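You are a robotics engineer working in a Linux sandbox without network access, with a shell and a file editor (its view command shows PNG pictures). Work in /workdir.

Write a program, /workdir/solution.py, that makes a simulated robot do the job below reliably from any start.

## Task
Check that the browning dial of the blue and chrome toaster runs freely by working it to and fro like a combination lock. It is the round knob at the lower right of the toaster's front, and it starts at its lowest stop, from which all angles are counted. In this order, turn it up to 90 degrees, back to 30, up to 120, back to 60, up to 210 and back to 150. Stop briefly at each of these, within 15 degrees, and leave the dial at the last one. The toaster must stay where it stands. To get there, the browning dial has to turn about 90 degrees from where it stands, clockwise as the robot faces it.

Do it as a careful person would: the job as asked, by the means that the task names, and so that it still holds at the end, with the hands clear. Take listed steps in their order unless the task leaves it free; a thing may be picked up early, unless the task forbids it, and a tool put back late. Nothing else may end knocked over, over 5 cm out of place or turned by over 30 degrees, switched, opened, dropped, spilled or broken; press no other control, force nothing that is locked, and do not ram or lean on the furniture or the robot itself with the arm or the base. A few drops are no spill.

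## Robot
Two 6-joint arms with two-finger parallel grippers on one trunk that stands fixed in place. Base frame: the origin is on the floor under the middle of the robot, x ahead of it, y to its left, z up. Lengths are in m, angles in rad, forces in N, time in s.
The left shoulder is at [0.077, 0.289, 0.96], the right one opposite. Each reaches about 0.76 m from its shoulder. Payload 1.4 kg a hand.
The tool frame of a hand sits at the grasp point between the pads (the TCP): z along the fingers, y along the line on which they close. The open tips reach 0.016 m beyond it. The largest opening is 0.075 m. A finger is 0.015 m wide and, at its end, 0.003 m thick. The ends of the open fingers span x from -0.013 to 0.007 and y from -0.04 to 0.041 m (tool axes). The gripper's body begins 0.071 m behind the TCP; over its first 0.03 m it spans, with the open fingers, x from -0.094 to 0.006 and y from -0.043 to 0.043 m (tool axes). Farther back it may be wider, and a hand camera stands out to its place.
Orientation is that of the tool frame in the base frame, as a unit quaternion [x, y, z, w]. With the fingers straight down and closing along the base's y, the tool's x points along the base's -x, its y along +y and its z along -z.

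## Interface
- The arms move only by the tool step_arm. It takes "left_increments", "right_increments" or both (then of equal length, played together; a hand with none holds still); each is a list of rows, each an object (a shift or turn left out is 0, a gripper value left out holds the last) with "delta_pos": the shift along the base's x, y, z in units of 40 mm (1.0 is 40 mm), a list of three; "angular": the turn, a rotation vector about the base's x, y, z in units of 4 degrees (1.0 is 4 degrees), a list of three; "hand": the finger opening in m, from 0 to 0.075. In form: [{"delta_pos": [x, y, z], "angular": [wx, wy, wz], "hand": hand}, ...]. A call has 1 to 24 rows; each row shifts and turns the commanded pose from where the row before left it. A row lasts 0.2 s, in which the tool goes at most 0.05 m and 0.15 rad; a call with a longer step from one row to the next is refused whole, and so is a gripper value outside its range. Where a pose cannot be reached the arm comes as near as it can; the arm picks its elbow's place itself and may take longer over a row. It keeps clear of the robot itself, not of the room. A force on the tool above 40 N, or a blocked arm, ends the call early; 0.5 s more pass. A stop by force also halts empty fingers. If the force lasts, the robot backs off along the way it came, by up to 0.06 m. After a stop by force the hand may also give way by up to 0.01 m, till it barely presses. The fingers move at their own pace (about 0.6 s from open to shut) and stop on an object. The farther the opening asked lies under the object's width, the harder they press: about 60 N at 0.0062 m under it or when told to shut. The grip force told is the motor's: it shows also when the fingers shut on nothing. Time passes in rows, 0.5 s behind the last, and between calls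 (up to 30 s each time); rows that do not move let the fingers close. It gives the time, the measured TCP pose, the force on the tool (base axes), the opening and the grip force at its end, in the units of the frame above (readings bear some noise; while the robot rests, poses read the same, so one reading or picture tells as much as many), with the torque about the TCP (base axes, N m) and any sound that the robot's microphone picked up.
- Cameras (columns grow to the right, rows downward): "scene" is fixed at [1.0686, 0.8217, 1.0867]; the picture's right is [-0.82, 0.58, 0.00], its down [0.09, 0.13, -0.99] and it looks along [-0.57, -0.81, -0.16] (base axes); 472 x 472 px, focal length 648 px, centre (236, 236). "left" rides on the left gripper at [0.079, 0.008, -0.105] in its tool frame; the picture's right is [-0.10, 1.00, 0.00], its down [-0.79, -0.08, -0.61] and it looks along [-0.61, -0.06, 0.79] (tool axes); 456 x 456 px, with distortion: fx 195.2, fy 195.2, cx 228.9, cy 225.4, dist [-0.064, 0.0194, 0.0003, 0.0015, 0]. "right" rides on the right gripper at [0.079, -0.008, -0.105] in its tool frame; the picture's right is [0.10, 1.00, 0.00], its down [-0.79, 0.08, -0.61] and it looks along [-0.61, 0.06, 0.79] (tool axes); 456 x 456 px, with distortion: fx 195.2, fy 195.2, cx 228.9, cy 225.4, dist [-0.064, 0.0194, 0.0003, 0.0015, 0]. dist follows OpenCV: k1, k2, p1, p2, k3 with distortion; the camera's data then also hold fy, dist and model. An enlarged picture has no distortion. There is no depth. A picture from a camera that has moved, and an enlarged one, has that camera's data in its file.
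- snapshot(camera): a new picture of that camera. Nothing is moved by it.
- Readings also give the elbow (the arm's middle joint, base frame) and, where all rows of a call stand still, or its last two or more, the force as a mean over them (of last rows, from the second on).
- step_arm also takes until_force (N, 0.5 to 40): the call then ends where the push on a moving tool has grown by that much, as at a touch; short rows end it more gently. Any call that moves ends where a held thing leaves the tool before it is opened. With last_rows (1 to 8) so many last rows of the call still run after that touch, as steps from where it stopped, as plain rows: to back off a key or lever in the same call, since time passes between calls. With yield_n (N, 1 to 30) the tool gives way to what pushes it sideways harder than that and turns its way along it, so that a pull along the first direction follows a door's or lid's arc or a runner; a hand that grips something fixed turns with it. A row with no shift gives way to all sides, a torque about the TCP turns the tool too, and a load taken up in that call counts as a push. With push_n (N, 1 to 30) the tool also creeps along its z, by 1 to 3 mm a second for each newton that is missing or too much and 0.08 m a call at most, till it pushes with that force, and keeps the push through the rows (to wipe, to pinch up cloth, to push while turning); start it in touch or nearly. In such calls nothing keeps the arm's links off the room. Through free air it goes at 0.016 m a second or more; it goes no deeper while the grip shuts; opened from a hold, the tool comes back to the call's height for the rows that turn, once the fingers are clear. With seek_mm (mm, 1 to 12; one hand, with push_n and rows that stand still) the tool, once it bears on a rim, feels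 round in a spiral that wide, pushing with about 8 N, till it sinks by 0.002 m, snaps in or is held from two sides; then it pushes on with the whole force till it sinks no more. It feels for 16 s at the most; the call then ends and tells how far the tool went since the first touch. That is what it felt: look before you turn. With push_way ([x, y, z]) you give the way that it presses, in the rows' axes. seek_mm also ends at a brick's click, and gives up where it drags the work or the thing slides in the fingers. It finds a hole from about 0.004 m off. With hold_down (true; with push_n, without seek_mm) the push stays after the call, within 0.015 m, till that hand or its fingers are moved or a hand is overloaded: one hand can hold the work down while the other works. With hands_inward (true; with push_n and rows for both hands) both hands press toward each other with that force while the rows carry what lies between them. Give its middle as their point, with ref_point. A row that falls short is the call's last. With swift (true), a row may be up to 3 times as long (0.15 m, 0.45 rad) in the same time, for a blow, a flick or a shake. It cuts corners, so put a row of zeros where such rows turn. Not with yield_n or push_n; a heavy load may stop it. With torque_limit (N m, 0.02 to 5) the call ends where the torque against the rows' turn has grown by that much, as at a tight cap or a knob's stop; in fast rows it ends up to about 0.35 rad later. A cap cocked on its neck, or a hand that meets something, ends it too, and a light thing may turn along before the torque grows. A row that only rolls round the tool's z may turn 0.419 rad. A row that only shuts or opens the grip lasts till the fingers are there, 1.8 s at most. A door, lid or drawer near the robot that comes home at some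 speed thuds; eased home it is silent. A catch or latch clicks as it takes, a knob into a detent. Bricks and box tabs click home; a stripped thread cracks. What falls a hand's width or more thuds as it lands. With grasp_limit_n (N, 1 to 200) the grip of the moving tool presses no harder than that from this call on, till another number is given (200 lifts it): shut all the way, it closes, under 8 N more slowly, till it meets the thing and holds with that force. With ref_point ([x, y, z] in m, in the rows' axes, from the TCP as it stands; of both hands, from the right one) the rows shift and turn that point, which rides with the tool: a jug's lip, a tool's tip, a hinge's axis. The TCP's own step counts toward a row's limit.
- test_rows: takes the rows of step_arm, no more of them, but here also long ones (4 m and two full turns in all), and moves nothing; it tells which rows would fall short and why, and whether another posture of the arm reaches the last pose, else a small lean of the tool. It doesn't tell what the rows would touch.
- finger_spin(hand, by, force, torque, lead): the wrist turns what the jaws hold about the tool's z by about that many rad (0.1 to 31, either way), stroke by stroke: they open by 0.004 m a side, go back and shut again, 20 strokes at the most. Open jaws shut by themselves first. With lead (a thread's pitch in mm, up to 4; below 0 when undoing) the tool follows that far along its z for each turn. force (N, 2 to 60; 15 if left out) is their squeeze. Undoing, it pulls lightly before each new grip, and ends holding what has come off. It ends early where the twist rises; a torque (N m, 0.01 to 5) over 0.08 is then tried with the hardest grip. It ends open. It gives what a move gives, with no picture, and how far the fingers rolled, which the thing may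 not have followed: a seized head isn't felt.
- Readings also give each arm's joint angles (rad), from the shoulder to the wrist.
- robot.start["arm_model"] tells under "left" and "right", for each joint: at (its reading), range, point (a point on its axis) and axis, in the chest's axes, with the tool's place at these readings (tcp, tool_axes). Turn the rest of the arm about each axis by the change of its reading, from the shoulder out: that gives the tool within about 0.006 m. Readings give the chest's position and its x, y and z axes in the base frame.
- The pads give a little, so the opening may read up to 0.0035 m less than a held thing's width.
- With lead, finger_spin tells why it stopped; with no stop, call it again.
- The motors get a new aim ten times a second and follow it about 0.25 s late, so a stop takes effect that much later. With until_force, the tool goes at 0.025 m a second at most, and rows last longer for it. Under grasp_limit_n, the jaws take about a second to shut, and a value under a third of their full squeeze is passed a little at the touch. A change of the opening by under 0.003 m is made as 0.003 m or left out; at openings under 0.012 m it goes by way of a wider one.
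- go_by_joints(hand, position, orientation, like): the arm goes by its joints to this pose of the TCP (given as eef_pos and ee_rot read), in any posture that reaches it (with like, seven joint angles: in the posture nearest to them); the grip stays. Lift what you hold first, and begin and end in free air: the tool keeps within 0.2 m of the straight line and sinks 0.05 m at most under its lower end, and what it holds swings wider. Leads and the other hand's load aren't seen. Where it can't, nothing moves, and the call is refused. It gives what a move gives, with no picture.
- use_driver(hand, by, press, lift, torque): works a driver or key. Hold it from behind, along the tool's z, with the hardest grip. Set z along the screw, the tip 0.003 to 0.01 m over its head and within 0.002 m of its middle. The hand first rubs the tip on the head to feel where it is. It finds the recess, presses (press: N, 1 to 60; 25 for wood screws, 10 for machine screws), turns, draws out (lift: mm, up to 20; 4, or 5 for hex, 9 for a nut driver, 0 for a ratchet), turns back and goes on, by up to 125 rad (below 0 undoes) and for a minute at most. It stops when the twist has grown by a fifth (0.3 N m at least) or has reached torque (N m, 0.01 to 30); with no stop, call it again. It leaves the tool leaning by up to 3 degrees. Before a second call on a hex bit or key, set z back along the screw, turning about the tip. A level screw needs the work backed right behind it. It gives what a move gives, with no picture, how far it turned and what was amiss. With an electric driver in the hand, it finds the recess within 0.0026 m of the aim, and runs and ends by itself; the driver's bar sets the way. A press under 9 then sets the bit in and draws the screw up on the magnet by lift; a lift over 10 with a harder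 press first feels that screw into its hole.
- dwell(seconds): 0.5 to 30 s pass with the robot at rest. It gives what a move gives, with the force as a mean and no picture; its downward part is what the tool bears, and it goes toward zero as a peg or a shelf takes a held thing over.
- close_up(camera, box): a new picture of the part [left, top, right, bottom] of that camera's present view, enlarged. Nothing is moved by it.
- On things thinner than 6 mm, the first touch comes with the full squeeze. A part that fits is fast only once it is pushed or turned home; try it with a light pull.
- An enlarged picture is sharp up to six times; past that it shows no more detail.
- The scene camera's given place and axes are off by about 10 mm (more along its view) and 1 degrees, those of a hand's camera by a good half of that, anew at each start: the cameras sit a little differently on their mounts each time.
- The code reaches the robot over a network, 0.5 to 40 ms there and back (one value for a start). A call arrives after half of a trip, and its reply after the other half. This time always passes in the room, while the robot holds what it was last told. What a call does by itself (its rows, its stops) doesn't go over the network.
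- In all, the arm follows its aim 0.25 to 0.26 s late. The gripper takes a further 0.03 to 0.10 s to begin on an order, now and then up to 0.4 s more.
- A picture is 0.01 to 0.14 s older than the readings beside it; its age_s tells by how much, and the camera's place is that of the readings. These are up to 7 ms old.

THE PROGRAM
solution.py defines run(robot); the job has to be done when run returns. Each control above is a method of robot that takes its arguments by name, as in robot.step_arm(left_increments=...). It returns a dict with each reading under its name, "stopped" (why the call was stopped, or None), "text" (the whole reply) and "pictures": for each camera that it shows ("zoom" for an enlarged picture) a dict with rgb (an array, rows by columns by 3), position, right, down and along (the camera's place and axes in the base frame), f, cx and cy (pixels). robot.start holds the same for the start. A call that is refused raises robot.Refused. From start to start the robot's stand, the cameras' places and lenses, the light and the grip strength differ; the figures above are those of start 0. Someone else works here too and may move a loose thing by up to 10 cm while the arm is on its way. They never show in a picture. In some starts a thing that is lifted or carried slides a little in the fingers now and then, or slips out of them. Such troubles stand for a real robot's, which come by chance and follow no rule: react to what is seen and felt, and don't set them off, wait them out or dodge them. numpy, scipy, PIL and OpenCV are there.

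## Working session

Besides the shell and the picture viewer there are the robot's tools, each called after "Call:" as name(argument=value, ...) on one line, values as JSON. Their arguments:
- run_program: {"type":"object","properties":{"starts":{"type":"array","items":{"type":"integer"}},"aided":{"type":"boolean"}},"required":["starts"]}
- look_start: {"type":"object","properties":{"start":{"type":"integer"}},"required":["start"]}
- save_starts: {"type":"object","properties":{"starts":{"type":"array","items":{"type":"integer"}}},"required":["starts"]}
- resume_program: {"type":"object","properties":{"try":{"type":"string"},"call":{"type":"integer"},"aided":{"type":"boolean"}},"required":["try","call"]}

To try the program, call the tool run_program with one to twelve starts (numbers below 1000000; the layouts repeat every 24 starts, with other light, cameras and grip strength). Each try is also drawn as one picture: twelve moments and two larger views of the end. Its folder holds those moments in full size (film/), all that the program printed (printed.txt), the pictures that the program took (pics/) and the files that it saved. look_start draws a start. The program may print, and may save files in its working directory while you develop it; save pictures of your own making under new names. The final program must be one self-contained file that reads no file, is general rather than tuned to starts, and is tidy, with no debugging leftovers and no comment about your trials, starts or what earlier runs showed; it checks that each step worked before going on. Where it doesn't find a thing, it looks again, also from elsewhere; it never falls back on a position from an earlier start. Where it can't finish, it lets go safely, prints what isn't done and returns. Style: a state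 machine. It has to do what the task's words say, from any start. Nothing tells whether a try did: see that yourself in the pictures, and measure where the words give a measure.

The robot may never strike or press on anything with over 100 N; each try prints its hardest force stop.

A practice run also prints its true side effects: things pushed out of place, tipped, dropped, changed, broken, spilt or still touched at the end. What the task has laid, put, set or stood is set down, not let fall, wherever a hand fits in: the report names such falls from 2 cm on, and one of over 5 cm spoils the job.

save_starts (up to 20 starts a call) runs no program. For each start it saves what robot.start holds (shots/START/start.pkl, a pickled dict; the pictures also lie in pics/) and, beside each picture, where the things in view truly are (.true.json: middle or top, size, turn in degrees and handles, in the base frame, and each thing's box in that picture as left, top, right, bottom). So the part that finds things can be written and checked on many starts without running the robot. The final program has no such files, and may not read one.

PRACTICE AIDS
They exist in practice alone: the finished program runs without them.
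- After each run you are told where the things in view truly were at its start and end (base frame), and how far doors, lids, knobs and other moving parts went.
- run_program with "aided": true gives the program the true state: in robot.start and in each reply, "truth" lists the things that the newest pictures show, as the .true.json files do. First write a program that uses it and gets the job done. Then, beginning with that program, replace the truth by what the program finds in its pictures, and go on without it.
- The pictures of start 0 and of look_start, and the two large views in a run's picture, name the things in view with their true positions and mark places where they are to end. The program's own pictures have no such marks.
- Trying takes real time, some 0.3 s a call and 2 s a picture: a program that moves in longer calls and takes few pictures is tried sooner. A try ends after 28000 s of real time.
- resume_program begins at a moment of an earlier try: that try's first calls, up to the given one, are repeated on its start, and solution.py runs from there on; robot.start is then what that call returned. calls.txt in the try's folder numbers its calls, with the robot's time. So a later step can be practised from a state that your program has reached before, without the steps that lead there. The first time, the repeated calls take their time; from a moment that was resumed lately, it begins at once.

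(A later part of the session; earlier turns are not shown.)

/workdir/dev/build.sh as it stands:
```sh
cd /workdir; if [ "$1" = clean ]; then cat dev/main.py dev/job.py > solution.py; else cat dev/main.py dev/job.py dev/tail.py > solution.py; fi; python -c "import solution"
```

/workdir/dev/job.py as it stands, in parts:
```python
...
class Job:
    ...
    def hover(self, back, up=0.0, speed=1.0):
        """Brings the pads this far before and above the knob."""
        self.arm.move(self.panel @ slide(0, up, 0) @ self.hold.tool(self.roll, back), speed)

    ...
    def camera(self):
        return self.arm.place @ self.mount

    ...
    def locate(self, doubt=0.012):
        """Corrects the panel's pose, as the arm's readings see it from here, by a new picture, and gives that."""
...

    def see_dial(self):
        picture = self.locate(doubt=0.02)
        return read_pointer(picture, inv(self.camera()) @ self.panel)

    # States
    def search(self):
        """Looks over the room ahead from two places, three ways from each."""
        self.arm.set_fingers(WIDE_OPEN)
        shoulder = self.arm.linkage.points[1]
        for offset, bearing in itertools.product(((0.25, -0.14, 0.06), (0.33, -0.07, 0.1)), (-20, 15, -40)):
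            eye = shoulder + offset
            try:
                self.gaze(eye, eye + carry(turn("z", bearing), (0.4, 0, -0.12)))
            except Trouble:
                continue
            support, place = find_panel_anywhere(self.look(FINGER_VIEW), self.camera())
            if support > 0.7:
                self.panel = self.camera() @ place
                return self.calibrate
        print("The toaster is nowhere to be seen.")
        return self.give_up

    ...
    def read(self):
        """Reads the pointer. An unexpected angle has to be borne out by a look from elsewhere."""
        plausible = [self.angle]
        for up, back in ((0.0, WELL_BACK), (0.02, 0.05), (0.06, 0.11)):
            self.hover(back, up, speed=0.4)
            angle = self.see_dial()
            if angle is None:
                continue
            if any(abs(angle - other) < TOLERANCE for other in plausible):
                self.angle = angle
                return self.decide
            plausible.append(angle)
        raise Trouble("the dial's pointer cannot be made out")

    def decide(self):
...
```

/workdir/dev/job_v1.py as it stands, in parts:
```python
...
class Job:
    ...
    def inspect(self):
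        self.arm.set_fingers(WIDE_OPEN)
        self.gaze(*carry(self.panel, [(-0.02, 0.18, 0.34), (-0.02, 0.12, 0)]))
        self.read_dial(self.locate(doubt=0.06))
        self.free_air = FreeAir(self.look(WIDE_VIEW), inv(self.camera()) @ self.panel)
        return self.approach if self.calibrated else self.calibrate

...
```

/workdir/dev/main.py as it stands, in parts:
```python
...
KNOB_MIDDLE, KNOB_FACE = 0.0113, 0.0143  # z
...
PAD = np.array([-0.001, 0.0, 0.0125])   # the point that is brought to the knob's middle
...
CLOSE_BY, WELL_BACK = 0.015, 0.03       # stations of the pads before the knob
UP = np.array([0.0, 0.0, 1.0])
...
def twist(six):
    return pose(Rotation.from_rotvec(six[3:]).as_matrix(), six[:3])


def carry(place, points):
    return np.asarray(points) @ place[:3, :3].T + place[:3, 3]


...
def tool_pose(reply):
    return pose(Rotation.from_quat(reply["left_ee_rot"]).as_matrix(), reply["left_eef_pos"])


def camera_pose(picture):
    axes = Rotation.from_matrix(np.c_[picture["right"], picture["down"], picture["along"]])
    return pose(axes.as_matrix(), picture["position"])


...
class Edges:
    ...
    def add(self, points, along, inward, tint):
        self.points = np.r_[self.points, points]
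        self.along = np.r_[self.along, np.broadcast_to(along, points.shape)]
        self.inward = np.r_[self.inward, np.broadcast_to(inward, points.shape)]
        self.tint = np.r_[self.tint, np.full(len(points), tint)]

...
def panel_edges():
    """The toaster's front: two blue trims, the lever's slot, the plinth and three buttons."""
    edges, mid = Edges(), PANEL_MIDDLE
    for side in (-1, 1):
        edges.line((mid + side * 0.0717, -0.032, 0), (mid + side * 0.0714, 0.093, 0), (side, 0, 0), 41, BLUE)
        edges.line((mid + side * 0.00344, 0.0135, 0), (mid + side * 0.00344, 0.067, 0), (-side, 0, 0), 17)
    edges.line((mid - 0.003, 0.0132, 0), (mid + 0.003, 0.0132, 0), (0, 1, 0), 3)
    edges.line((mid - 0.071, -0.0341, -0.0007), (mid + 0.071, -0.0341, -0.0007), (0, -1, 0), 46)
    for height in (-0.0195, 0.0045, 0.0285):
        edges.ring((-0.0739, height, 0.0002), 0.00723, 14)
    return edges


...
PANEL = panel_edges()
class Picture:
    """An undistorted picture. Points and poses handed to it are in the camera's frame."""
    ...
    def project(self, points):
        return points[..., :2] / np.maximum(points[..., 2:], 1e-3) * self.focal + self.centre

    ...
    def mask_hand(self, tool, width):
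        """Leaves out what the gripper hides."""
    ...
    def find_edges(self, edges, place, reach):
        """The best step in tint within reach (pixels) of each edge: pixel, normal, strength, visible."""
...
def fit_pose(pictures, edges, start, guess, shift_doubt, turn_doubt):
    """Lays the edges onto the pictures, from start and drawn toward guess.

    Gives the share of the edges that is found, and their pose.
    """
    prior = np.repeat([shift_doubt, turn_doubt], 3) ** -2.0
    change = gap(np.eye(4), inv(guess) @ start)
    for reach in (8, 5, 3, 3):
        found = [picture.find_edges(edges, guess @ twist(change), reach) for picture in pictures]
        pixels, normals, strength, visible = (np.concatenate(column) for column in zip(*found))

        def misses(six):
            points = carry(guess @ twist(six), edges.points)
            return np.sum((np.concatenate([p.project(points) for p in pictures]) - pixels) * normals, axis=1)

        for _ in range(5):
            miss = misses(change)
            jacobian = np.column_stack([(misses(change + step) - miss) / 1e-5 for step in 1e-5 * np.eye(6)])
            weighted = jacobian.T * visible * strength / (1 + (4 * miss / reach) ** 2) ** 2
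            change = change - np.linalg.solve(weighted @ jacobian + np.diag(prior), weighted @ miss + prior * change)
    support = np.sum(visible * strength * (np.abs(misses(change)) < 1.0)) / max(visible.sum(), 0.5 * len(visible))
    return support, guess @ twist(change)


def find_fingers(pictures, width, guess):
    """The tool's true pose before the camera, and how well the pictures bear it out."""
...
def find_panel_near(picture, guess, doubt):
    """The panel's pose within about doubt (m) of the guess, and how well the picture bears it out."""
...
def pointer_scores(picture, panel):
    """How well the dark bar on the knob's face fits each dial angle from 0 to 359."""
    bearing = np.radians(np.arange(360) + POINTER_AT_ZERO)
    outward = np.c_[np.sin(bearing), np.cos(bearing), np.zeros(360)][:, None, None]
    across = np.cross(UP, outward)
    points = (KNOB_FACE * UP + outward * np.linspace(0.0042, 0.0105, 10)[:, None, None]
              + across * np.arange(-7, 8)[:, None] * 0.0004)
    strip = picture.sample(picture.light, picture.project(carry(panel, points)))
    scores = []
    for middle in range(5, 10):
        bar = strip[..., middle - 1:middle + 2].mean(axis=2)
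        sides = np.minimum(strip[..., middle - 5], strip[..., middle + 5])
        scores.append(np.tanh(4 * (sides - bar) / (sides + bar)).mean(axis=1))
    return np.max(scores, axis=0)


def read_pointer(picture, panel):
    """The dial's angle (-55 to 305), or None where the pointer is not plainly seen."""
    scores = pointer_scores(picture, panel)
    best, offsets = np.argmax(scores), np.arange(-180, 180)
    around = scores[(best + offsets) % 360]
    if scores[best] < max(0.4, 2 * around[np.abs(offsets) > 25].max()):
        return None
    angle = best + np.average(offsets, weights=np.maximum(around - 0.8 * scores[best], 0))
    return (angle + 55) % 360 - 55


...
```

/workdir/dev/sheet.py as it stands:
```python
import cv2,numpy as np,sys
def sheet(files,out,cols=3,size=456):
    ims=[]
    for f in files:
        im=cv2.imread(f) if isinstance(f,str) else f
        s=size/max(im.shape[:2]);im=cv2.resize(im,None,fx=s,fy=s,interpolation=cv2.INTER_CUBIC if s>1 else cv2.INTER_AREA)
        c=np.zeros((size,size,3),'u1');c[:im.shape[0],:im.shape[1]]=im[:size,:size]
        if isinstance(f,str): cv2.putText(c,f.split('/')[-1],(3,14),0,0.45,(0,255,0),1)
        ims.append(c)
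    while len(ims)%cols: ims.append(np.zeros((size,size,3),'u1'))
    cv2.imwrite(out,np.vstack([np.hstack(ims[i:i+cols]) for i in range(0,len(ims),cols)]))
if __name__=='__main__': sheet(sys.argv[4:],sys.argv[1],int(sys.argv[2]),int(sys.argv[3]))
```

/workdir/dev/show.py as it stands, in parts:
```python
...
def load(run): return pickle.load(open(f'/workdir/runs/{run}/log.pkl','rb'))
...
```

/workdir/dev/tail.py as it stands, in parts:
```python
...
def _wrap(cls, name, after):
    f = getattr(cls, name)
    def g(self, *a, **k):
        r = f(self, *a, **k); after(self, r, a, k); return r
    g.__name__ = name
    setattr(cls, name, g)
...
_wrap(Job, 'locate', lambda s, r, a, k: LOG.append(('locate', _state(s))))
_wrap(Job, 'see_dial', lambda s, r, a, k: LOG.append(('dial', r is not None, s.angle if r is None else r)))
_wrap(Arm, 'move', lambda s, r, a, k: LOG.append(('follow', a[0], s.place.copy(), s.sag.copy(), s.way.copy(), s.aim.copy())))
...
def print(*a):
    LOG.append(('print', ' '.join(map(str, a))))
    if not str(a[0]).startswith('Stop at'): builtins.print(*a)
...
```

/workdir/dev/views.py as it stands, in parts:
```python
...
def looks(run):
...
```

View /workdir/dev/a.png

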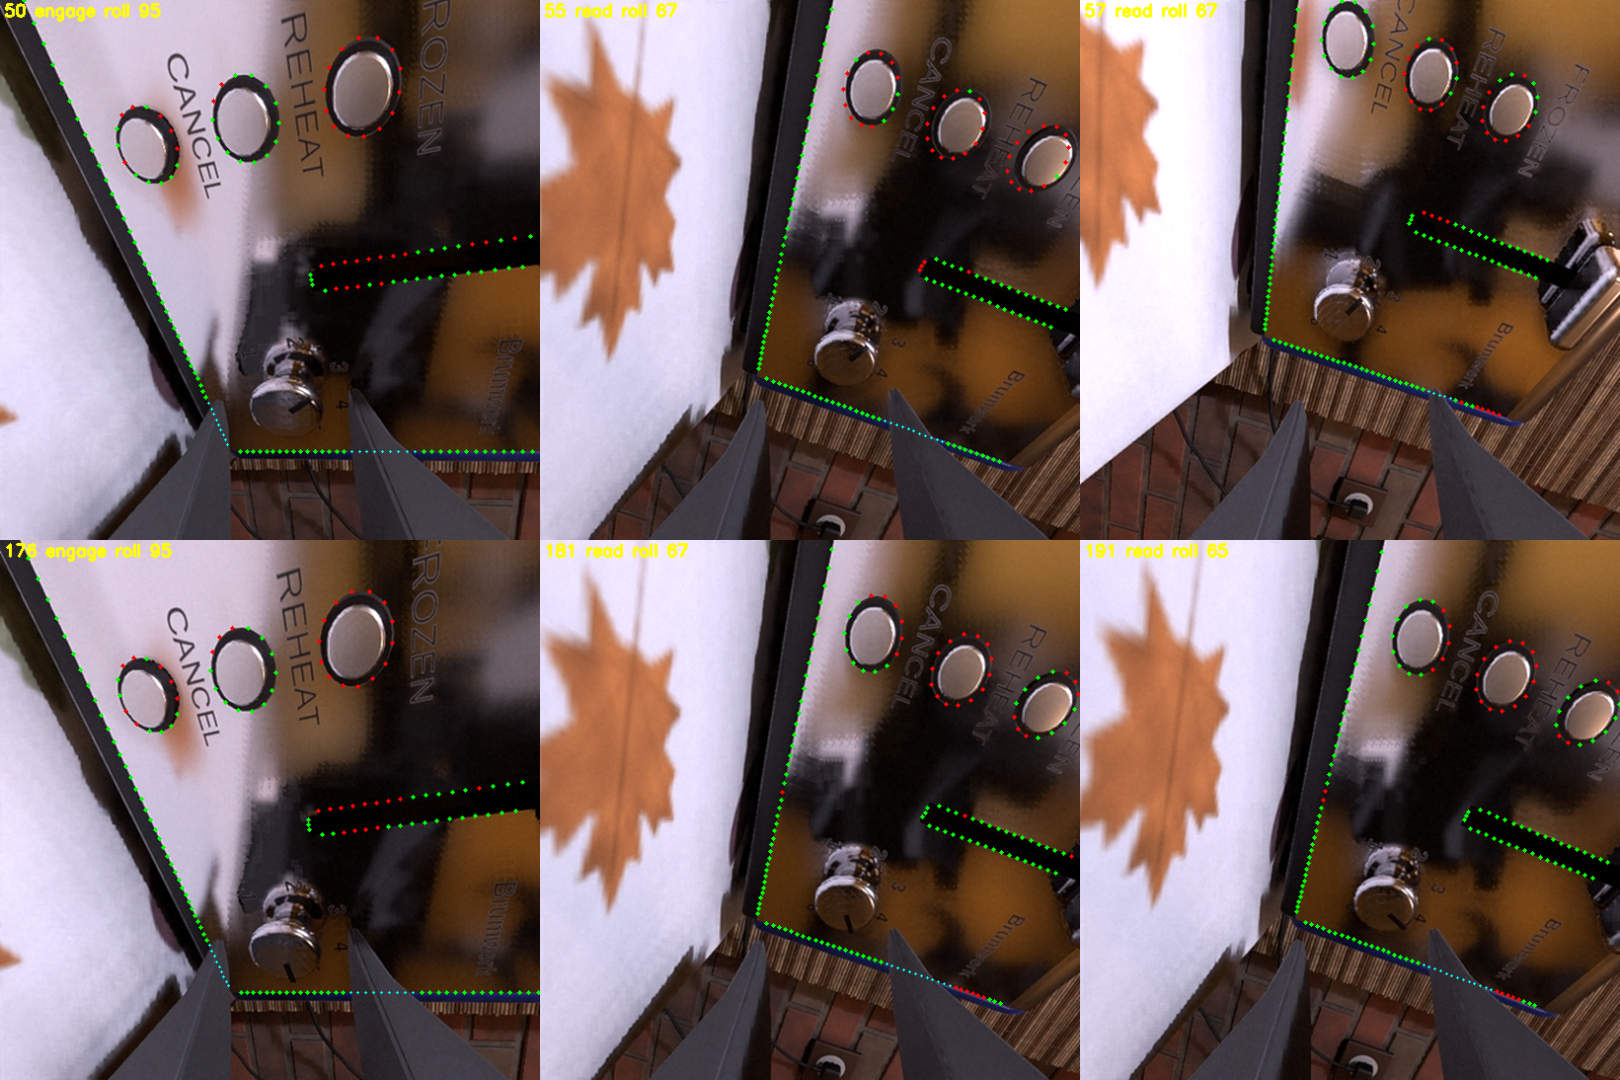

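```bash
cd /workdir; cat dev/views.py; cat > dev/lens.py <<'E'
import sys;sys.path.insert(0,'/workdir/dev')
from views import *
from scipy.optimize import least_squares
from scipy.sparse import lil_matrix
np.set_printoptions(precision=3,suppress=True,linewidth=190,floatmode='fixed')
def obs(run,step=2):
    out=[]
    for n,l in list(looks(run).items())[::step]:
        s=l.get('s')
        if s is None: continue
        P=Picture(l['pic']);P.mask_hand(inv(s['mount']),s['width'])
        pl=inv(s['place']@s['mount'])@s['panel']
        px,nr,st,vis=P.find_edges(PANEL,pl,6)
        out.append((P.focal,P.centre,pl,px,nr,st*vis))
    return out
def solve(O,use):
    def res(x):
        g=x[:7]*use;r=[]
        for i,(f,c,pl,px,nr,w) in enumerate(O):
            pts=PANEL.points.copy();pts[-42:]+=g[4:7]*1e-3
            p=carry(pl@twist(x[7+6*i:13+6*i]*1e-3),pts);u=p[:,:2]/p[:,2:]
            u=u*(1+g[3]*0.01*np.sum(u*u,1,keepdims=True))
            r.append(np.sqrt(w)*np.sum((u*f*(1+g[0]*0.01)+c+g[1:3]-px)*nr,1))
        return np.r_[np.concatenate(r),x[:7]*1e-3]
    m=len(PANEL.points);S=lil_matrix((m*len(O)+7,7+6*len(O)));S[:,:7]=1
    for i in range(len(O)): S[m*i:m*i+m,7+6*i:13+6*i]=1
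    R=least_squares(res,np.zeros(7+6*len(O)),loss='cauchy',f_scale=1.0,jac_sparsity=S,max_nfev=60,x_scale='jac')
    w=np.concatenate([o[5] for o in O]);r=R.fun[:-7]/np.sqrt(np.maximum(w,1e-9))
    return R.x[:7],R.cost,np.sum(w*(abs(r)<1))/w.sum()
for run in sys.argv[1:]:
    O=obs(run,3);print(run,len(O),O[-1][0],O[-1][1])
    for use in ([0]*7,[1,0,0,0,0,0,0],[1,1,1,0,0,0,0],[1,1,1,1,0,0,0],[0,0,0,0,1,1,1]):
        x,c,s=solve(O,np.array(use));print('   ',x,round(c),round(s,3))
E
timeout 550 python dev/lens.py 014_start10 014_start7 014_start3 014_start5 014_start16
```

```text
import sys;sys.path.insert(0,'/workdir/dev')
from show import *
from sheet import sheet
def looks(run):
    LOG,start=load(run);n=0;out={};last=None;prev=None
    for e in LOG:
        if e[0]=='call':
            n+=1
            if 'left_eef_pos' in e[4]: read=e[4]
            if e[1]=='close_up':
                last=out[n]=dict(pic=e[4]['pictures']['zoom'],read=read,prev=prev,state=next((f for f in e[2] if f in STATES),''),n=n)
                d=[x for x in e[4].get('truth') or [] if 'dial' in x['name']];last['true']=d[0]['now'] if d else None
        if e[0]=='locate': last['s']=prev=e[1]
    return out
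def overlay(l,place=None,sc=1.2):
    s=l.get('s') or l['prev'];P=Picture(l['pic']);P.mask_hand(inv(s['mount']),l['read']['left_width'])
    if place is None: place=inv(tool_pose(l['read'])@s['mount'])@s['panel']
    im=l['pic']['rgb'][...,::-1].astype('f4');im=np.clip(im*(100/im.mean()),0,255).astype('u1');im=cv2.resize(im,None,fx=sc,fy=sc,interpolation=cv2.INTER_CUBIC)
    px,n,st,vis=P.find_edges(PANEL,place,3);at=P.project(carry(place,PANEL.points));ok=(np.abs(((at-px)*n).sum(1))<1)&(st>.5)
    for q,o,v in zip(at,ok,vis): cv2.circle(im,tuple(((q+.5)*sc-.5).round().astype(int).tolist()),2 if v else 1,((0,255,0) if o else (0,0,255)) if v else (255,255,0),-1)
    cv2.putText(im,f"{l['n']} {l['state']} roll {s['roll'] or 0:.0f}",(4,16),0,.55,(0,255,255),2)
    return im
if __name__=='__main__':
    ims=[]
    for a in sys.argv[1:]:
        run,ns=a.split(':');L=looks(run);ims+=[overlay(L[int(n)]) for n in ns.split(',')]
    sheet(ims,'/workdir/dev/a.png',3,540)
014_start10 19 324.2 [230.900 370.400]
    [-0.164  0.000  0.000  0.000  0.000  0.000  0.000] 449 0.885
    [0.080 0.000 0.000 0.000 0.000 0.000 0.000] 447 0.885
    [ 0.038 -0.101 -0.117  0.000  0.000  0.000  0.000] 447 0.887
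    [ 0.249  0.002 -0.074 -0.538  0.000  0.000  0.000] 426 0.893
    [-0.113  0.000  0.000  0.000  0.179  0.140 -0.386] 424 0.886
014_start7 24 324.2 [230.900 370.400]
    [0.002 0.000 0.000 0.000 0.000 0.000 0.000] 610 0.895
    [0.089 0.000 0.000 0.000 0.000 0.000 0.000] 607 0.897
    [ 0.059 -0.132 -0.086  0.000  0.000  0.000  0.000] 606 0.897
    [ 0.176 -0.060 -0.030 -0.276  0.000  0.000  0.000] 597 0.897
    [ 0.641  0.000  0.000  0.000  0.268  0.113 -0.473] 567 0.901
014_start3 19 324.2 [230.900 370.400]
    [0.002 0.000 0.000 0.000 0.000 0.000 0.000] 329 0.958
    [-0.043  0.000  0.000  0.000  0.000  0.000  0.000] 329 0.959
    [-0.033 -0.096  0.026  0.000  0.000  0.000  0.000] 328 0.959
    [-0.055 -0.094  0.042  0.140  0.000  0.000  0.000] 324 0.959
    [ 0.010  0.000  0.000  0.000  0.083  0.080 -0.836] 302 0.958
014_start5 22 324.2 [230.900 370.400]
    [0.000 0.000 0.000 0.000 0.000 0.000 0.000] 326 0.931
    [-0.026  0.000  0.000  0.000  0.000  0.000  0.000] 326 0.932
    [-0.019 -0.105  0.014  0.000  0.000  0.000  0.000] 325 0.932
    [-0.057 -0.114  0.012  0.173  0.000  0.000  0.000] 317 0.94
    [-0.006  0.000  0.000  0.000  0.184  0.021 -0.764] 281 0.953
014_start16 23 324.2 [230.900 370.400]
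    [-0.005  0.000  0.000  0.000  0.000  0.000  0.000] 467 0.946
    [0.014 0.000 0.000 0.000 0.000 0.000 0.000] 467 0.945
    [ 0.004 -0.081 -0.057  0.000  0.000  0.000  0.000] 466 0.945
    [ 0.004 -0.064 -0.048 -0.008  0.000  0.000  0.000] 466 0.944
    [-0.019  0.000  0.000  0.000  0.046  0.061 -0.697] 446 0.957
```

```bash
cd /workdir; nproc; cat > dev/ev3.py <<'E'
import sys;sys.path.insert(0,'/workdir/dev')
import os;os.environ['OMP_NUM_THREADS']='1';os.environ['OPENBLAS_NUM_THREADS']='1'
from views import *
import main
from multiprocessing import Pool
np.set_printoptions(precision=2,suppress=True,linewidth=190,floatmode='fixed')
BASE=PANEL.points.copy()
def one(a):
    run,d=a;cv2.setNumThreads(1)
    main.PANEL.points[:]=BASE;main.PANEL.points[-42:]+=np.array(d)*1e-3
    S=[];D=[]
    for n,l in looks(run).items():
        s=l.get('s')
        if s is None or l['prev'] is None or l['state'] not in('read','engage'): continue
        P=Picture(l['pic']);P.mask_hand(inv(s['mount']),s['width']);cam=s['place']@s['mount']
        sup,pl=find_panel_near(P,inv(cam)@l['prev']['panel'],0.02 if l['state']=='read' else 0.012)
        S.append(sup);D.append((inv(s['panel'])@cam@pl)[:3,3]*1000)
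    return f'{run} {d} min {np.sort(S)[:4]} mean {np.mean(S):.3f} shift {np.mean(D,0)} {np.abs(D).max(0)}'
if __name__=='__main__':
    jobs=[(r,d) for r in sys.argv[1:] for d in ((0,0,0),(0.15,0.08,-0.6))]
    with Pool(4) as p:
        for s in p.imap(one,jobs): print(s,flush=True)
E
timeout 570 python dev/ev3.py 014_start10 014_start7 014_start3 014_start5 014_start16 014_start4
```

```text
2
014_start10 (0, 0, 0) min [0.72 0.73 0.74 0.76] mean 0.828 shift [ 0.00 -0.00  0.00] [0.00 0.00 0.00]
014_start10 (0.15, 0.08, -0.6) min [0.73 0.77 0.77 0.78] mean 0.835 shift [ 0.00 -0.05 -0.05] [0.56 0.24 1.05]
014_start7 (0, 0, 0) min [0.78 0.79 0.80 0.80] mean 0.850 shift [0.00 0.00 0.00] [0.00 0.00 0.00]
014_start7 (0.15, 0.08, -0.6) min [0.80 0.80 0.80 0.80] mean 0.858 shift [-0.01 -0.05 -0.03] [0.15 0.24 0.21]
014_start3 (0, 0, 0) min [0.89 0.89 0.89 0.89] mean 0.930 shift [ 0.00 -0.00  0.00] [0.00 0.00 0.00]
014_start3 (0.15, 0.08, -0.6) min [0.89 0.89 0.89 0.90] mean 0.935 shift [-0.03 -0.05 -0.02] [0.05 0.16 0.16]
014_start5 (0, 0, 0) min [0.86 0.86 0.86 0.86] mean 0.907 shift [ 0.00 -0.00  0.00] [0.00 0.00 0.00]
014_start5 (0.15, 0.08, -0.6) min [0.88 0.89 0.89 0.90] mean 0.929 shift [-0.04 -0.03  0.02] [0.21 0.15 0.34]
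014_start16 (0, 0, 0) min [0.86 0.86 0.86 0.86] mean 0.904 shift [-0.00 -0.00  0.00] [0.00 0.00 0.00]
014_start16 (0.15, 0.08, -0.6) min [0.85 0.85 0.86 0.86] mean 0.906 shift [-0.01 -0.05 -0.06] [0.09 0.23 0.34]
014_start4 (0, 0, 0) min [0.77 0.77 0.78 0.78] mean 0.800 shift [ 0.00 -0.00 -0.00] [0.00 0.00 0.00]
014_start4 (0.15, 0.08, -0.6) min [0.77 0.77 0.78 0.78] mean 0.794 shift [ 0.00 -0.01 -0.01] [0.01 0.06 0.06]
```

```bash
cd /workdir; sed -i 's/edges.ring((-0.0739, height, 0.0002), 0.00723, 14)/edges.ring((-0.07375, height, -0.0004), 0.00723, 14)/' dev/main.py
cat > dev/ev3.py <<'E'
import sys;sys.path.insert(0,'/workdir/dev')
import os;os.environ['OMP_NUM_THREADS']='1';os.environ['OPENBLAS_NUM_THREADS']='1'
from views import *
import main,inspect
from multiprocessing import Pool
np.set_printoptions(precision=2,suppress=True,linewidth=190,floatmode='fixed')
SRC=inspect.getsource(main.fit_pose)
V={'base':[], 'r8855':[('(8, 5, 3, 3)','(8, 8, 5, 3, 3)')],'r12':[('(8, 5, 3, 3)','(12, 8, 5, 3, 3)')],'soft':[('4 * miss','2.5 * miss')],'soft8':[('4 * miss','2.5 * miss'),('(8, 5, 3, 3)','(8, 8, 5, 3, 2)')]}
def one(a):
    run,d=a;cv2.setNumThreads(1)
    src=SRC
    for x,y in V[d]: src=src.replace(x,y)
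    exec(src,main.__dict__)
    S=[];D=[];A=[]
    for n,l in looks(run).items():
        s=l.get('s')
        if s is None or l['prev'] is None or l['state'] not in('read','engage'): continue
        P=Picture(l['pic']);P.mask_hand(inv(s['mount']),s['width']);cam=s['place']@s['mount']
        sup,pl=find_panel_near(P,inv(cam)@l['prev']['panel'],0.02 if l['state']=='read' else 0.012)
        S.append(sup);D.append((inv(s['panel'])@cam@pl)[:3,3]*1000)
        if l['state']=='read':
            a=read_pointer(P,pl);A.append(np.nan if a is None else a-l['true'])
    return f'{run} {d:6} min {np.sort(S)[:4]} mean {np.mean(S):.3f} shift {np.mean(D,0)} {np.abs(D).max(0)} ptr {np.isnan(A).sum()} {np.nanmin(A):.1f} {np.nanmax(A):.1f}'
if __name__=='__main__':
    jobs=[(r,d) for r in sys.argv[1:] for d in V]
    with Pool(2) as p:
        for s in p.imap(one,jobs): print(s,flush=True)
E
timeout 575 python dev/ev3.py 014_start10 014_start7 014_start16 009_start10
```

```text
014_start10 base   min [0.74 0.76 0.78 0.78] mean 0.831 shift [-0.01 -0.03 -0.01] [0.38 0.14 0.66] ptr 1 -3.0 5.5
014_start10 r8855  min [0.73 0.76 0.77 0.78] mean 0.830 shift [-0.02 -0.03  0.00] [0.32 0.14 0.53] ptr 1 -3.0 4.9
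014_start10 r12    min [0.77 0.78 0.78 0.78] mean 0.832 shift [-0.02 -0.03  0.01] [0.98 0.39 1.81] ptr 1 -3.0 5.9
014_start10 soft   min [0.74 0.76 0.77 0.78] mean 0.835 shift [-0.04 -0.02  0.04] [0.54 0.17 0.90] ptr 1 -3.0 2.6
014_start10 soft8  min [0.77 0.78 0.78 0.79] mean 0.833 shift [-0.03 -0.03  0.02] [0.96 0.37 1.76] ptr 1 -3.0 2.2
014_start7 base   min [0.79 0.80 0.80 0.81] mean 0.855 shift [-0.04 -0.02  0.03] [0.24 0.11 0.25] ptr 0 -3.9 3.0
014_start7 r8855  min [0.79 0.79 0.80 0.80] mean 0.855 shift [-0.04 -0.01  0.03] [0.22 0.18 0.35] ptr 0 -4.0 3.0
014_start7 r12    min [0.79 0.79 0.79 0.80] mean 0.855 shift [-0.04 -0.01  0.03] [0.22 0.17 0.36] ptr 0 -3.9 3.0
014_start7 soft   min [0.81 0.81 0.81 0.81] mean 0.864 shift [-0.02 -0.01  0.03] [0.15 0.11 0.24] ptr 0 -4.0 3.1
014_start7 soft8  min [0.79 0.79 0.80 0.80] mean 0.854 shift [-0.03 -0.01  0.02] [0.21 0.14 0.33] ptr 0 -4.0 3.1
014_start16 base   min [0.85 0.85 0.86 0.86] mean 0.903 shift [-0.01 -0.01  0.00] [0.09 0.14 0.17] ptr 7 -2.4 2.6
014_start16 r8855  min [0.85 0.85 0.86 0.86] mean 0.903 shift [-0.01 -0.01  0.00] [0.09 0.14 0.18] ptr 7 -2.4 2.6
014_start16 r12    min [0.85 0.85 0.86 0.86] mean 0.903 shift [-0.01 -0.01  0.00] [0.09 0.14 0.18] ptr 7 -2.4 2.6
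014_start16 soft   min [0.86 0.87 0.87 0.87] mean 0.914 shift [-0.02  0.00  0.00] [0.09 0.15 0.25] ptr 7 -2.5 2.4
014_start16 soft8  min [0.84 0.85 0.86 0.86] mean 0.901 shift [-0.01 -0.01 -0.00] [0.08 0.14 0.14] ptr 7 -2.5 2.5
009_start10 base   min [0.81 0.82 0.83 0.85] mean 0.902 shift [-0.10  0.02  0.16] [0.28 0.07 0.46] ptr 12 -3.4 1.0
009_start10 r8855  min [0.81 0.82 0.85 0.85] mean 0.904 shift [-0.09  0.02  0.16] [0.19 0.05 0.34] ptr 12 -3.4 1.0
009_start10 r12    min [0.81 0.82 0.85 0.85] mean 0.904 shift [-0.09  0.02  0.15] [0.19 0.05 0.34] ptr 12 -3.4 1.0
009_start10 soft   min [0.81 0.82 0.85 0.85] mean 0.909 shift [-0.12  0.03  0.19] [0.23 0.07 0.42] ptr 12 -3.5 1.1
009_start10 soft8  min [0.81 0.82 0.85 0.85] mean 0.903 shift [-0.10  0.02  0.17] [0.21 0.07 0.39] ptr 12 -3.4 1.0
```

```bash
cd /workdir; cat > dev/ptr.py <<'E'
import sys;sys.path.insert(0,'/workdir/dev')
from views import *
ims=[]
for run in sys.argv[1:]:
    for n,l in looks(run).items():
        s=l.get('s')
        if s is None or l['state'] not in('read','verify'): continue
        P=Picture(l['pic']);pl=inv(s['place']@s['mount'])@s['panel']
        sc=pointer_scores(P,pl);b=np.argmax(sc);off=np.arange(-180,180);ar=sc[(b+off)%360];a=read_pointer(P,pl)
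        t=l['true'];print(run,n,'roll',round(s['roll']),'true',t,'best',b,f'{sc[b]:.2f} second {ar[abs(off)>25].max():.2f}',a and round(a,1))
        if a is None or sc[b]<0.55:
            c=P.project(carry(pl,KNOB_FACE*UP)).round().astype(int);im=l['pic']['rgb'][...,::-1].astype('f4');im=im[max(c[1]-45,0):c[1]+45,c[0]-45:c[0]+45]
            im=np.clip(im*(90/im.mean()),0,255).astype('u1');im=cv2.resize(im,(270,270),interpolation=cv2.INTER_CUBIC)
            cv2.putText(im,f'{run[4:]} {n} t{t:.0f} b{b} {sc[b]:.2f}',(3,14),0,.5,(0,255,255),1);ims.append(im)
sheet(ims[:24],'/workdir/dev/a.png',6,270)
E
python dev/ptr.py 014_start16 014_start10 009_start10 | awk '$NF=="None" || $9<0.6'
```

```text
014_start16 48 roll 89 true 91.4 best 92 0.45 second 0.16 92.3
014_start16 59 roll 57 true 60.9 best 61 0.30 second 0.22 None
014_start16 61 roll 57 true 60.9 best 60 0.59 second 0.08 60.3
014_start16 92 roll 88 true 89.9 best 90 0.34 second 0.06 None
014_start16 94 roll 88 true 89.9 best 90 0.56 second 0.05 90.4
014_start16 104 roll 88 true 119.4 best 117 0.46 second 0.06 118.4
014_start16 115 roll 58 true 90.1 best 94 0.32 second 0.23 None
014_start16 117 roll 58 true 90.1 best 89 0.47 second 0.11 89.6
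014_start16 127 roll 58 true 61.6 best 63 0.52 second 0.13 61.6
014_start16 138 roll 88 true 92.1 best 93 0.39 second 0.06 None
014_start16 140 roll 88 true 92.1 best 93 0.55 second 0.15 93.7
014_start16 150 roll 88 true 120.9 best 121 0.41 second 0.20 119.2
014_start16 162 roll 88 true 150.7 best 148 0.20 second 0.18 None
014_start16 164 roll 88 true 150.7 best 152 0.59 second 0.07 148.0
014_start16 174 roll 88 true 182.4 best 182 0.57 second 0.02 181.3
014_start16 197 roll 58 true 180.8 best 174 0.29 second 0.18 None
014_start16 209 roll 58 true 152.6 best 156 0.27 second 0.22 None
014_start16 211 roll 58 true 152.6 best 154 0.54 second 0.09 151.1
014_start16 215 roll 58 true 152.6 best 148 0.44 second 0.02 152.3
014_start16 217 roll 58 true 152.6 best 154 0.46 second 0.00 153.2
014_start10 55 roll 67 true 59.9 best 70 0.39 second 0.08 None
014_start10 67 roll 66 true 31.0 best 27 0.59 second 0.05 32.3
014_start10 119 roll 65 true 61.8 best 66 0.48 second 0.04 64.7
009_start10 14 roll 78 true 0.0 best 355 0.52 second 0.17 -0.7
009_start10 53 roll 88 true 49.3 best 45 0.47 second 0.15 47.8
009_start10 63 roll 88 true 70.4 best 130 0.20 second 0.06 None
009_start10 75 roll 88 true 90.8 best 94 0.31 second 0.13 None
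009_start10 88 roll 62 true 61.6 best 180 0.12 second 0.09 None
009_start10 100 roll 63 true 33.3 best 27 0.34 second 0.13 None
009_start10 113 roll 92 true 62.7 best 59 0.21 second 0.19 None
009_start10 125 roll 92 true 90.8 best 91 0.21 second 0.20 None
009_start10 137 roll 92 true 119.7 best 120 0.17 second 0.07 None
009_start10 150 roll 63 true 90.4 best 94 0.42 second 0.09 91.9
009_start10 160 roll 62 true 60.8 best 355 0.13 second 0.11 None
009_start10 173 roll 92 true 90.0 best 89 0.22 second 0.11 None
009_start10 185 roll 92 true 119.1 best 121 0.19 second 0.09 None
009_start10 197 roll 92 true 149.5 best 145 0.31 second 0.10 None
009_start10 209 roll 88 true 169.4 best 173 0.37 second 0.13 None
009_start10 240 roll 78 true 189.3 best 192 0.59 second 0.16 190.2
009_start10 271 roll 62 true 150.9 best 150 0.56 second 0.22 149.6
```

View /workdir/dev/a.png

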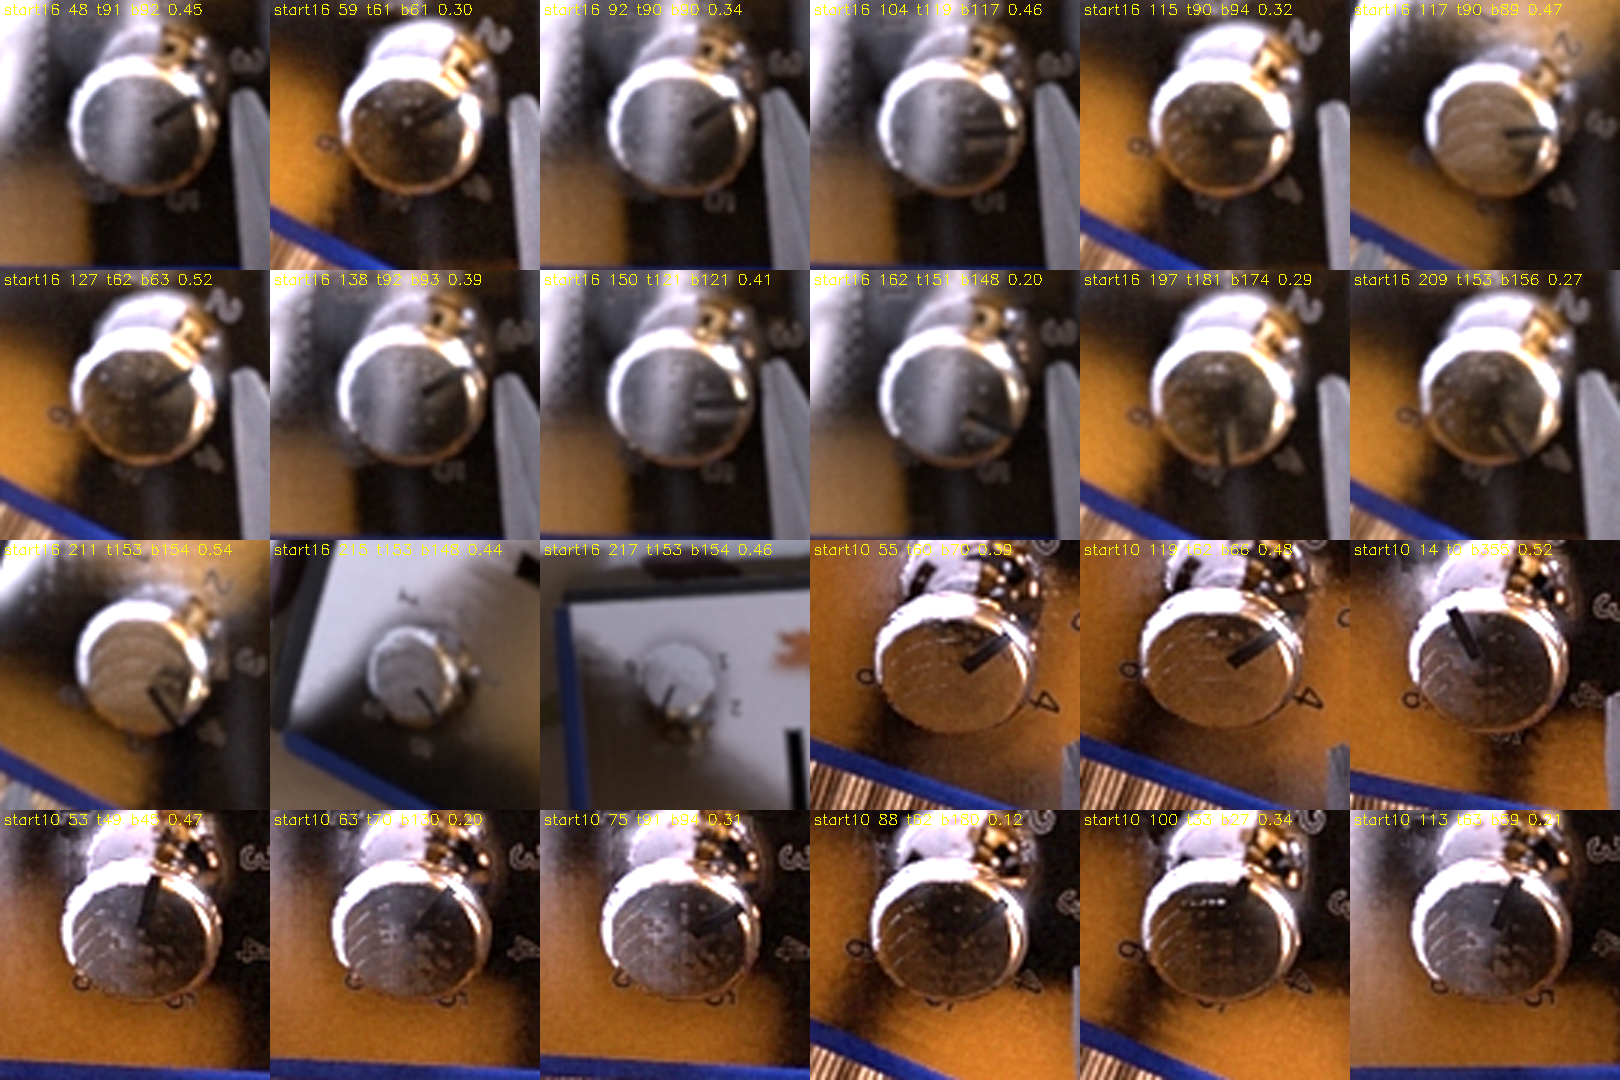

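```bash
cd /workdir; cp dev/main.py dev/main_v4.py; cp dev/job.py dev/job_v4.py
python - <<'E'
import re
p='dev/main.py';s=open(p).read()
s=s.replace("for reach in (8, 5, 3, 3):","for reach in (8, 8, 5, 3, 3):").replace("(4 * miss / reach)","(2.5 * miss / reach)")
s=s.replace("    return np.max(scores, axis=0)\n","    return np.max(scores, axis=0, initial=0.0)\n")
s=s.replace('''def read_pointer(picture, panel):
    """The dial's angle (-55 to 305), or None where the pointer is not plainly seen."""
    scores = pointer_scores(picture, panel)
''','''def pointer_angle(scores):
    """The dial's angle (-55 to 305), or None where none stands out plainly."""
''')
open(p,'w').write(s)
p='dev/job.py';s=open(p).read()
s=s.replace('''    def see_dial(self):
        picture = self.locate(doubt=0.02)
        return read_pointer(picture, inv(self.camera()) @ self.panel)
''','''    def see_pointer(self):
        picture = self.locate(doubt=0.02)
        return pointer_scores(picture, inv(self.camera()) @ self.panel)
''')
s=s.replace('''        """Reads the pointer. An unexpected angle has to be borne out by a look from elsewhere."""
        plausible = [self.angle]
        for up, back in ((0.0, WELL_BACK), (0.02, 0.05), (0.06, 0.11)):
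            self.hover(back, up, speed=0.4)
            angle = self.see_dial()
''','''        """Reads the pointer. Faint views of it are added up, and an unexpected angle has to be seen twice."""
        plausible, scores = [self.angle], np.zeros(360)
        for up, back in ((0.0, WELL_BACK), (0.02, 0.05), (0.045, 0.07), (0.06, 0.11)):
            self.hover(back, up, speed=0.4)
            scores += self.see_pointer()
            angle = pointer_angle(scores)
''')
s=s.replace('''            plausible.append(angle)
''','''            plausible.append(angle)
            scores = np.zeros(360)
''')
s=s.replace("        angle = self.see_dial()\n        if angle is not None","        angle = pointer_angle(self.see_pointer())\n        if angle is not None")
open(p,'w').write(s)
p='dev/tail.py';s=open(p).read()
s=s.replace("_wrap(Job, 'see_dial', lambda s, r, a, k: LOG.append(('dial', r is not None, s.angle if r is None else r)))","_wrap(Job, 'see_pointer', lambda s, r, a, k: LOG.append(('dial', round(float(r.max()), 2), pointer_angle(r) or -99)))")
open(p,'w').write(s)
E
grep -n "see_dial\|read_pointer" dev/main.py dev/job.py dev/tail.py
cat > dev/ev4.py <<'E'
import sys;sys.path.insert(0,'/workdir/dev')
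import os;os.environ['OMP_NUM_THREADS']='1';os.environ['OPENBLAS_NUM_THREADS']='1'
from views import *
import main_v4 as old
from multiprocessing import Pool
np.set_printoptions(precision=2,suppress=True,linewidth=190,floatmode='fixed')
def one(run):
    cv2.setNumThreads(1);S=[];A=[];sc=np.zeros(360);cnt=0;fin=''
    LOG,start=load(run);Lk=looks(run)
    for n,l in Lk.items():
        if l['state']=='calibrate' and not fin:
            import json
            pic=l['pic'];T=tool_pose(l['read']);m=inv(T)@camera_pose(pic)
            a=find_fingers([Picture(pic)],l['read']['left_width'],inv(m));b=old.find_fingers([Picture(pic)],l['read']['left_width'],inv(m))
            fin=f'fingers {a[0]:.2f} {b[0]:.2f} {(carry(a[1],PAD)-carry(b[1],PAD))*1000}'
        s=l.get('s')
        if s is None or l['prev'] is None or l['state'] not in('read','engage'): continue
        P=Picture(l['pic']);P.mask_hand(inv(s['mount']),s['width']);cam=s['place']@s['mount']
        sup,pl=find_panel_near(P,inv(cam)@l['prev']['panel'],0.02 if l['state']=='read' else 0.012)
        S.append(sup)
        if l['state']=='read':
            sc+=pointer_scores(P,pl);a=pointer_angle(sc)
            if a is not None: A.append(a-l['true']);sc=np.zeros(360)
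            else: cnt+=1
        else:
            if sc.any(): A.append(np.nan)
            sc=np.zeros(360)
    return f'{run} min {np.sort(S)[:3]} mean {np.mean(S):.3f} faint {cnt} unread {np.isnan(A).sum()} err {np.nanmin(A):.1f} {np.nanmax(A):.1f} {fin}'
if __name__=='__main__':
    with Pool(2) as p:
        for s in p.imap(one,sys.argv[1:]): print(s,flush=True)
E
timeout 575 python dev/ev4.py 014_start10 014_start7 014_start16 014_start3 014_start5 014_start4 009_start10 009_start11 009_start12 009_start14 008_start13 008_start23
```

```text
014_start10 min [0.77 0.78 0.78] mean 0.838 faint 1 unread 0 err -3.0 2.3 fingers 0.99 0.99 [-0.00  0.01 -0.02]
014_start7 min [0.80 0.81 0.81] mean 0.863 faint 0 unread 0 err -4.0 3.2 fingers 1.00 1.00 [-0.00  0.01 -0.01]
014_start16 min [0.86 0.87 0.87] mean 0.914 faint 7 unread 0 err -3.3 2.2 fingers 0.91 0.91 [-0.01  0.07  0.01]
014_start3 min [0.89 0.89 0.89] mean 0.936 faint 1 unread 0 err -2.2 1.6 fingers 0.97 0.97 [0.00 0.02 0.00]
014_start5 min [0.90 0.90 0.90] mean 0.931 faint 8 unread 0 err -2.0 2.3 fingers 0.96 0.95 [-0.01  0.01 -0.04]
014_start4 min [0.77 0.77 0.77] mean 0.793 faint 0 unread 0 err 2.5 3.3 fingers 0.89 0.89 [-0.01  0.04 -0.06]
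009_start10 min [0.81 0.82 0.85] mean 0.909 faint 12 unread 0 err -4.1 1.1 fingers 0.99 0.99 [-0.00  0.01 -0.02]
009_start11 min [0.91 0.91 0.91] mean 0.959 faint 7 unread 0 err -2.3 2.2 fingers 0.98 0.98 [-0.00  0.03 -0.03]
009_start12 min [0.90 0.91 0.91] mean 0.941 faint 2 unread 0 err -2.1 1.5 fingers 0.99 0.99 [-0.00  0.02 -0.03]
009_start14 min [0.88 0.89 0.90] mean 0.937 faint 2 unread 0 err -3.9 1.8 fingers 0.95 0.95 [-0.00  0.01 -0.02]
008_start13 min [0.83 0.83 0.84] mean 0.898 faint 2 unread 0 err -2.1 2.6 fingers 0.95 0.95 [-0.01  0.03 -0.09]
008_start23 min [0.89 0.89 0.90] mean 0.937 faint 13 unread 0 err -3.0 3.5 fingers 0.97 0.97 [-0.00  0.01 -0.02]
```

```bash
cd /workdir; sed -i 's/            if support > 0.7:/            if support > 0.8:/' dev/job.py; sh dev/build.sh clean; cp dev/main.py dev/main_v5.py; cp dev/job.py dev/job_v5.py; python - <<'E'
import ast,re,collections
src=open('solution.py').read();t=ast.parse(src)
names=set()
for n in ast.walk(t):
    if isinstance(n,(ast.FunctionDef,ast.ClassDef)): names.add(n.name)
    if isinstance(n,ast.Name) and isinstance(n.ctx,ast.Store): names.add(n.id)
    if isinstance(n,ast.Attribute) and isinstance(n.ctx,ast.Store): names.add(n.attr)
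    if isinstance(n,ast.arg): names.add(n.arg)
print([n for n in names if len(re.findall(r'\b'+n+r'\b',src))<2])
print(re.findall(r'truth|open\(|pickle|start \d',src))
E
grep -n "support > " solution.py
```

```text
[]
[]
594:            if support > 0.8:
610:            if support > 0.75:
```

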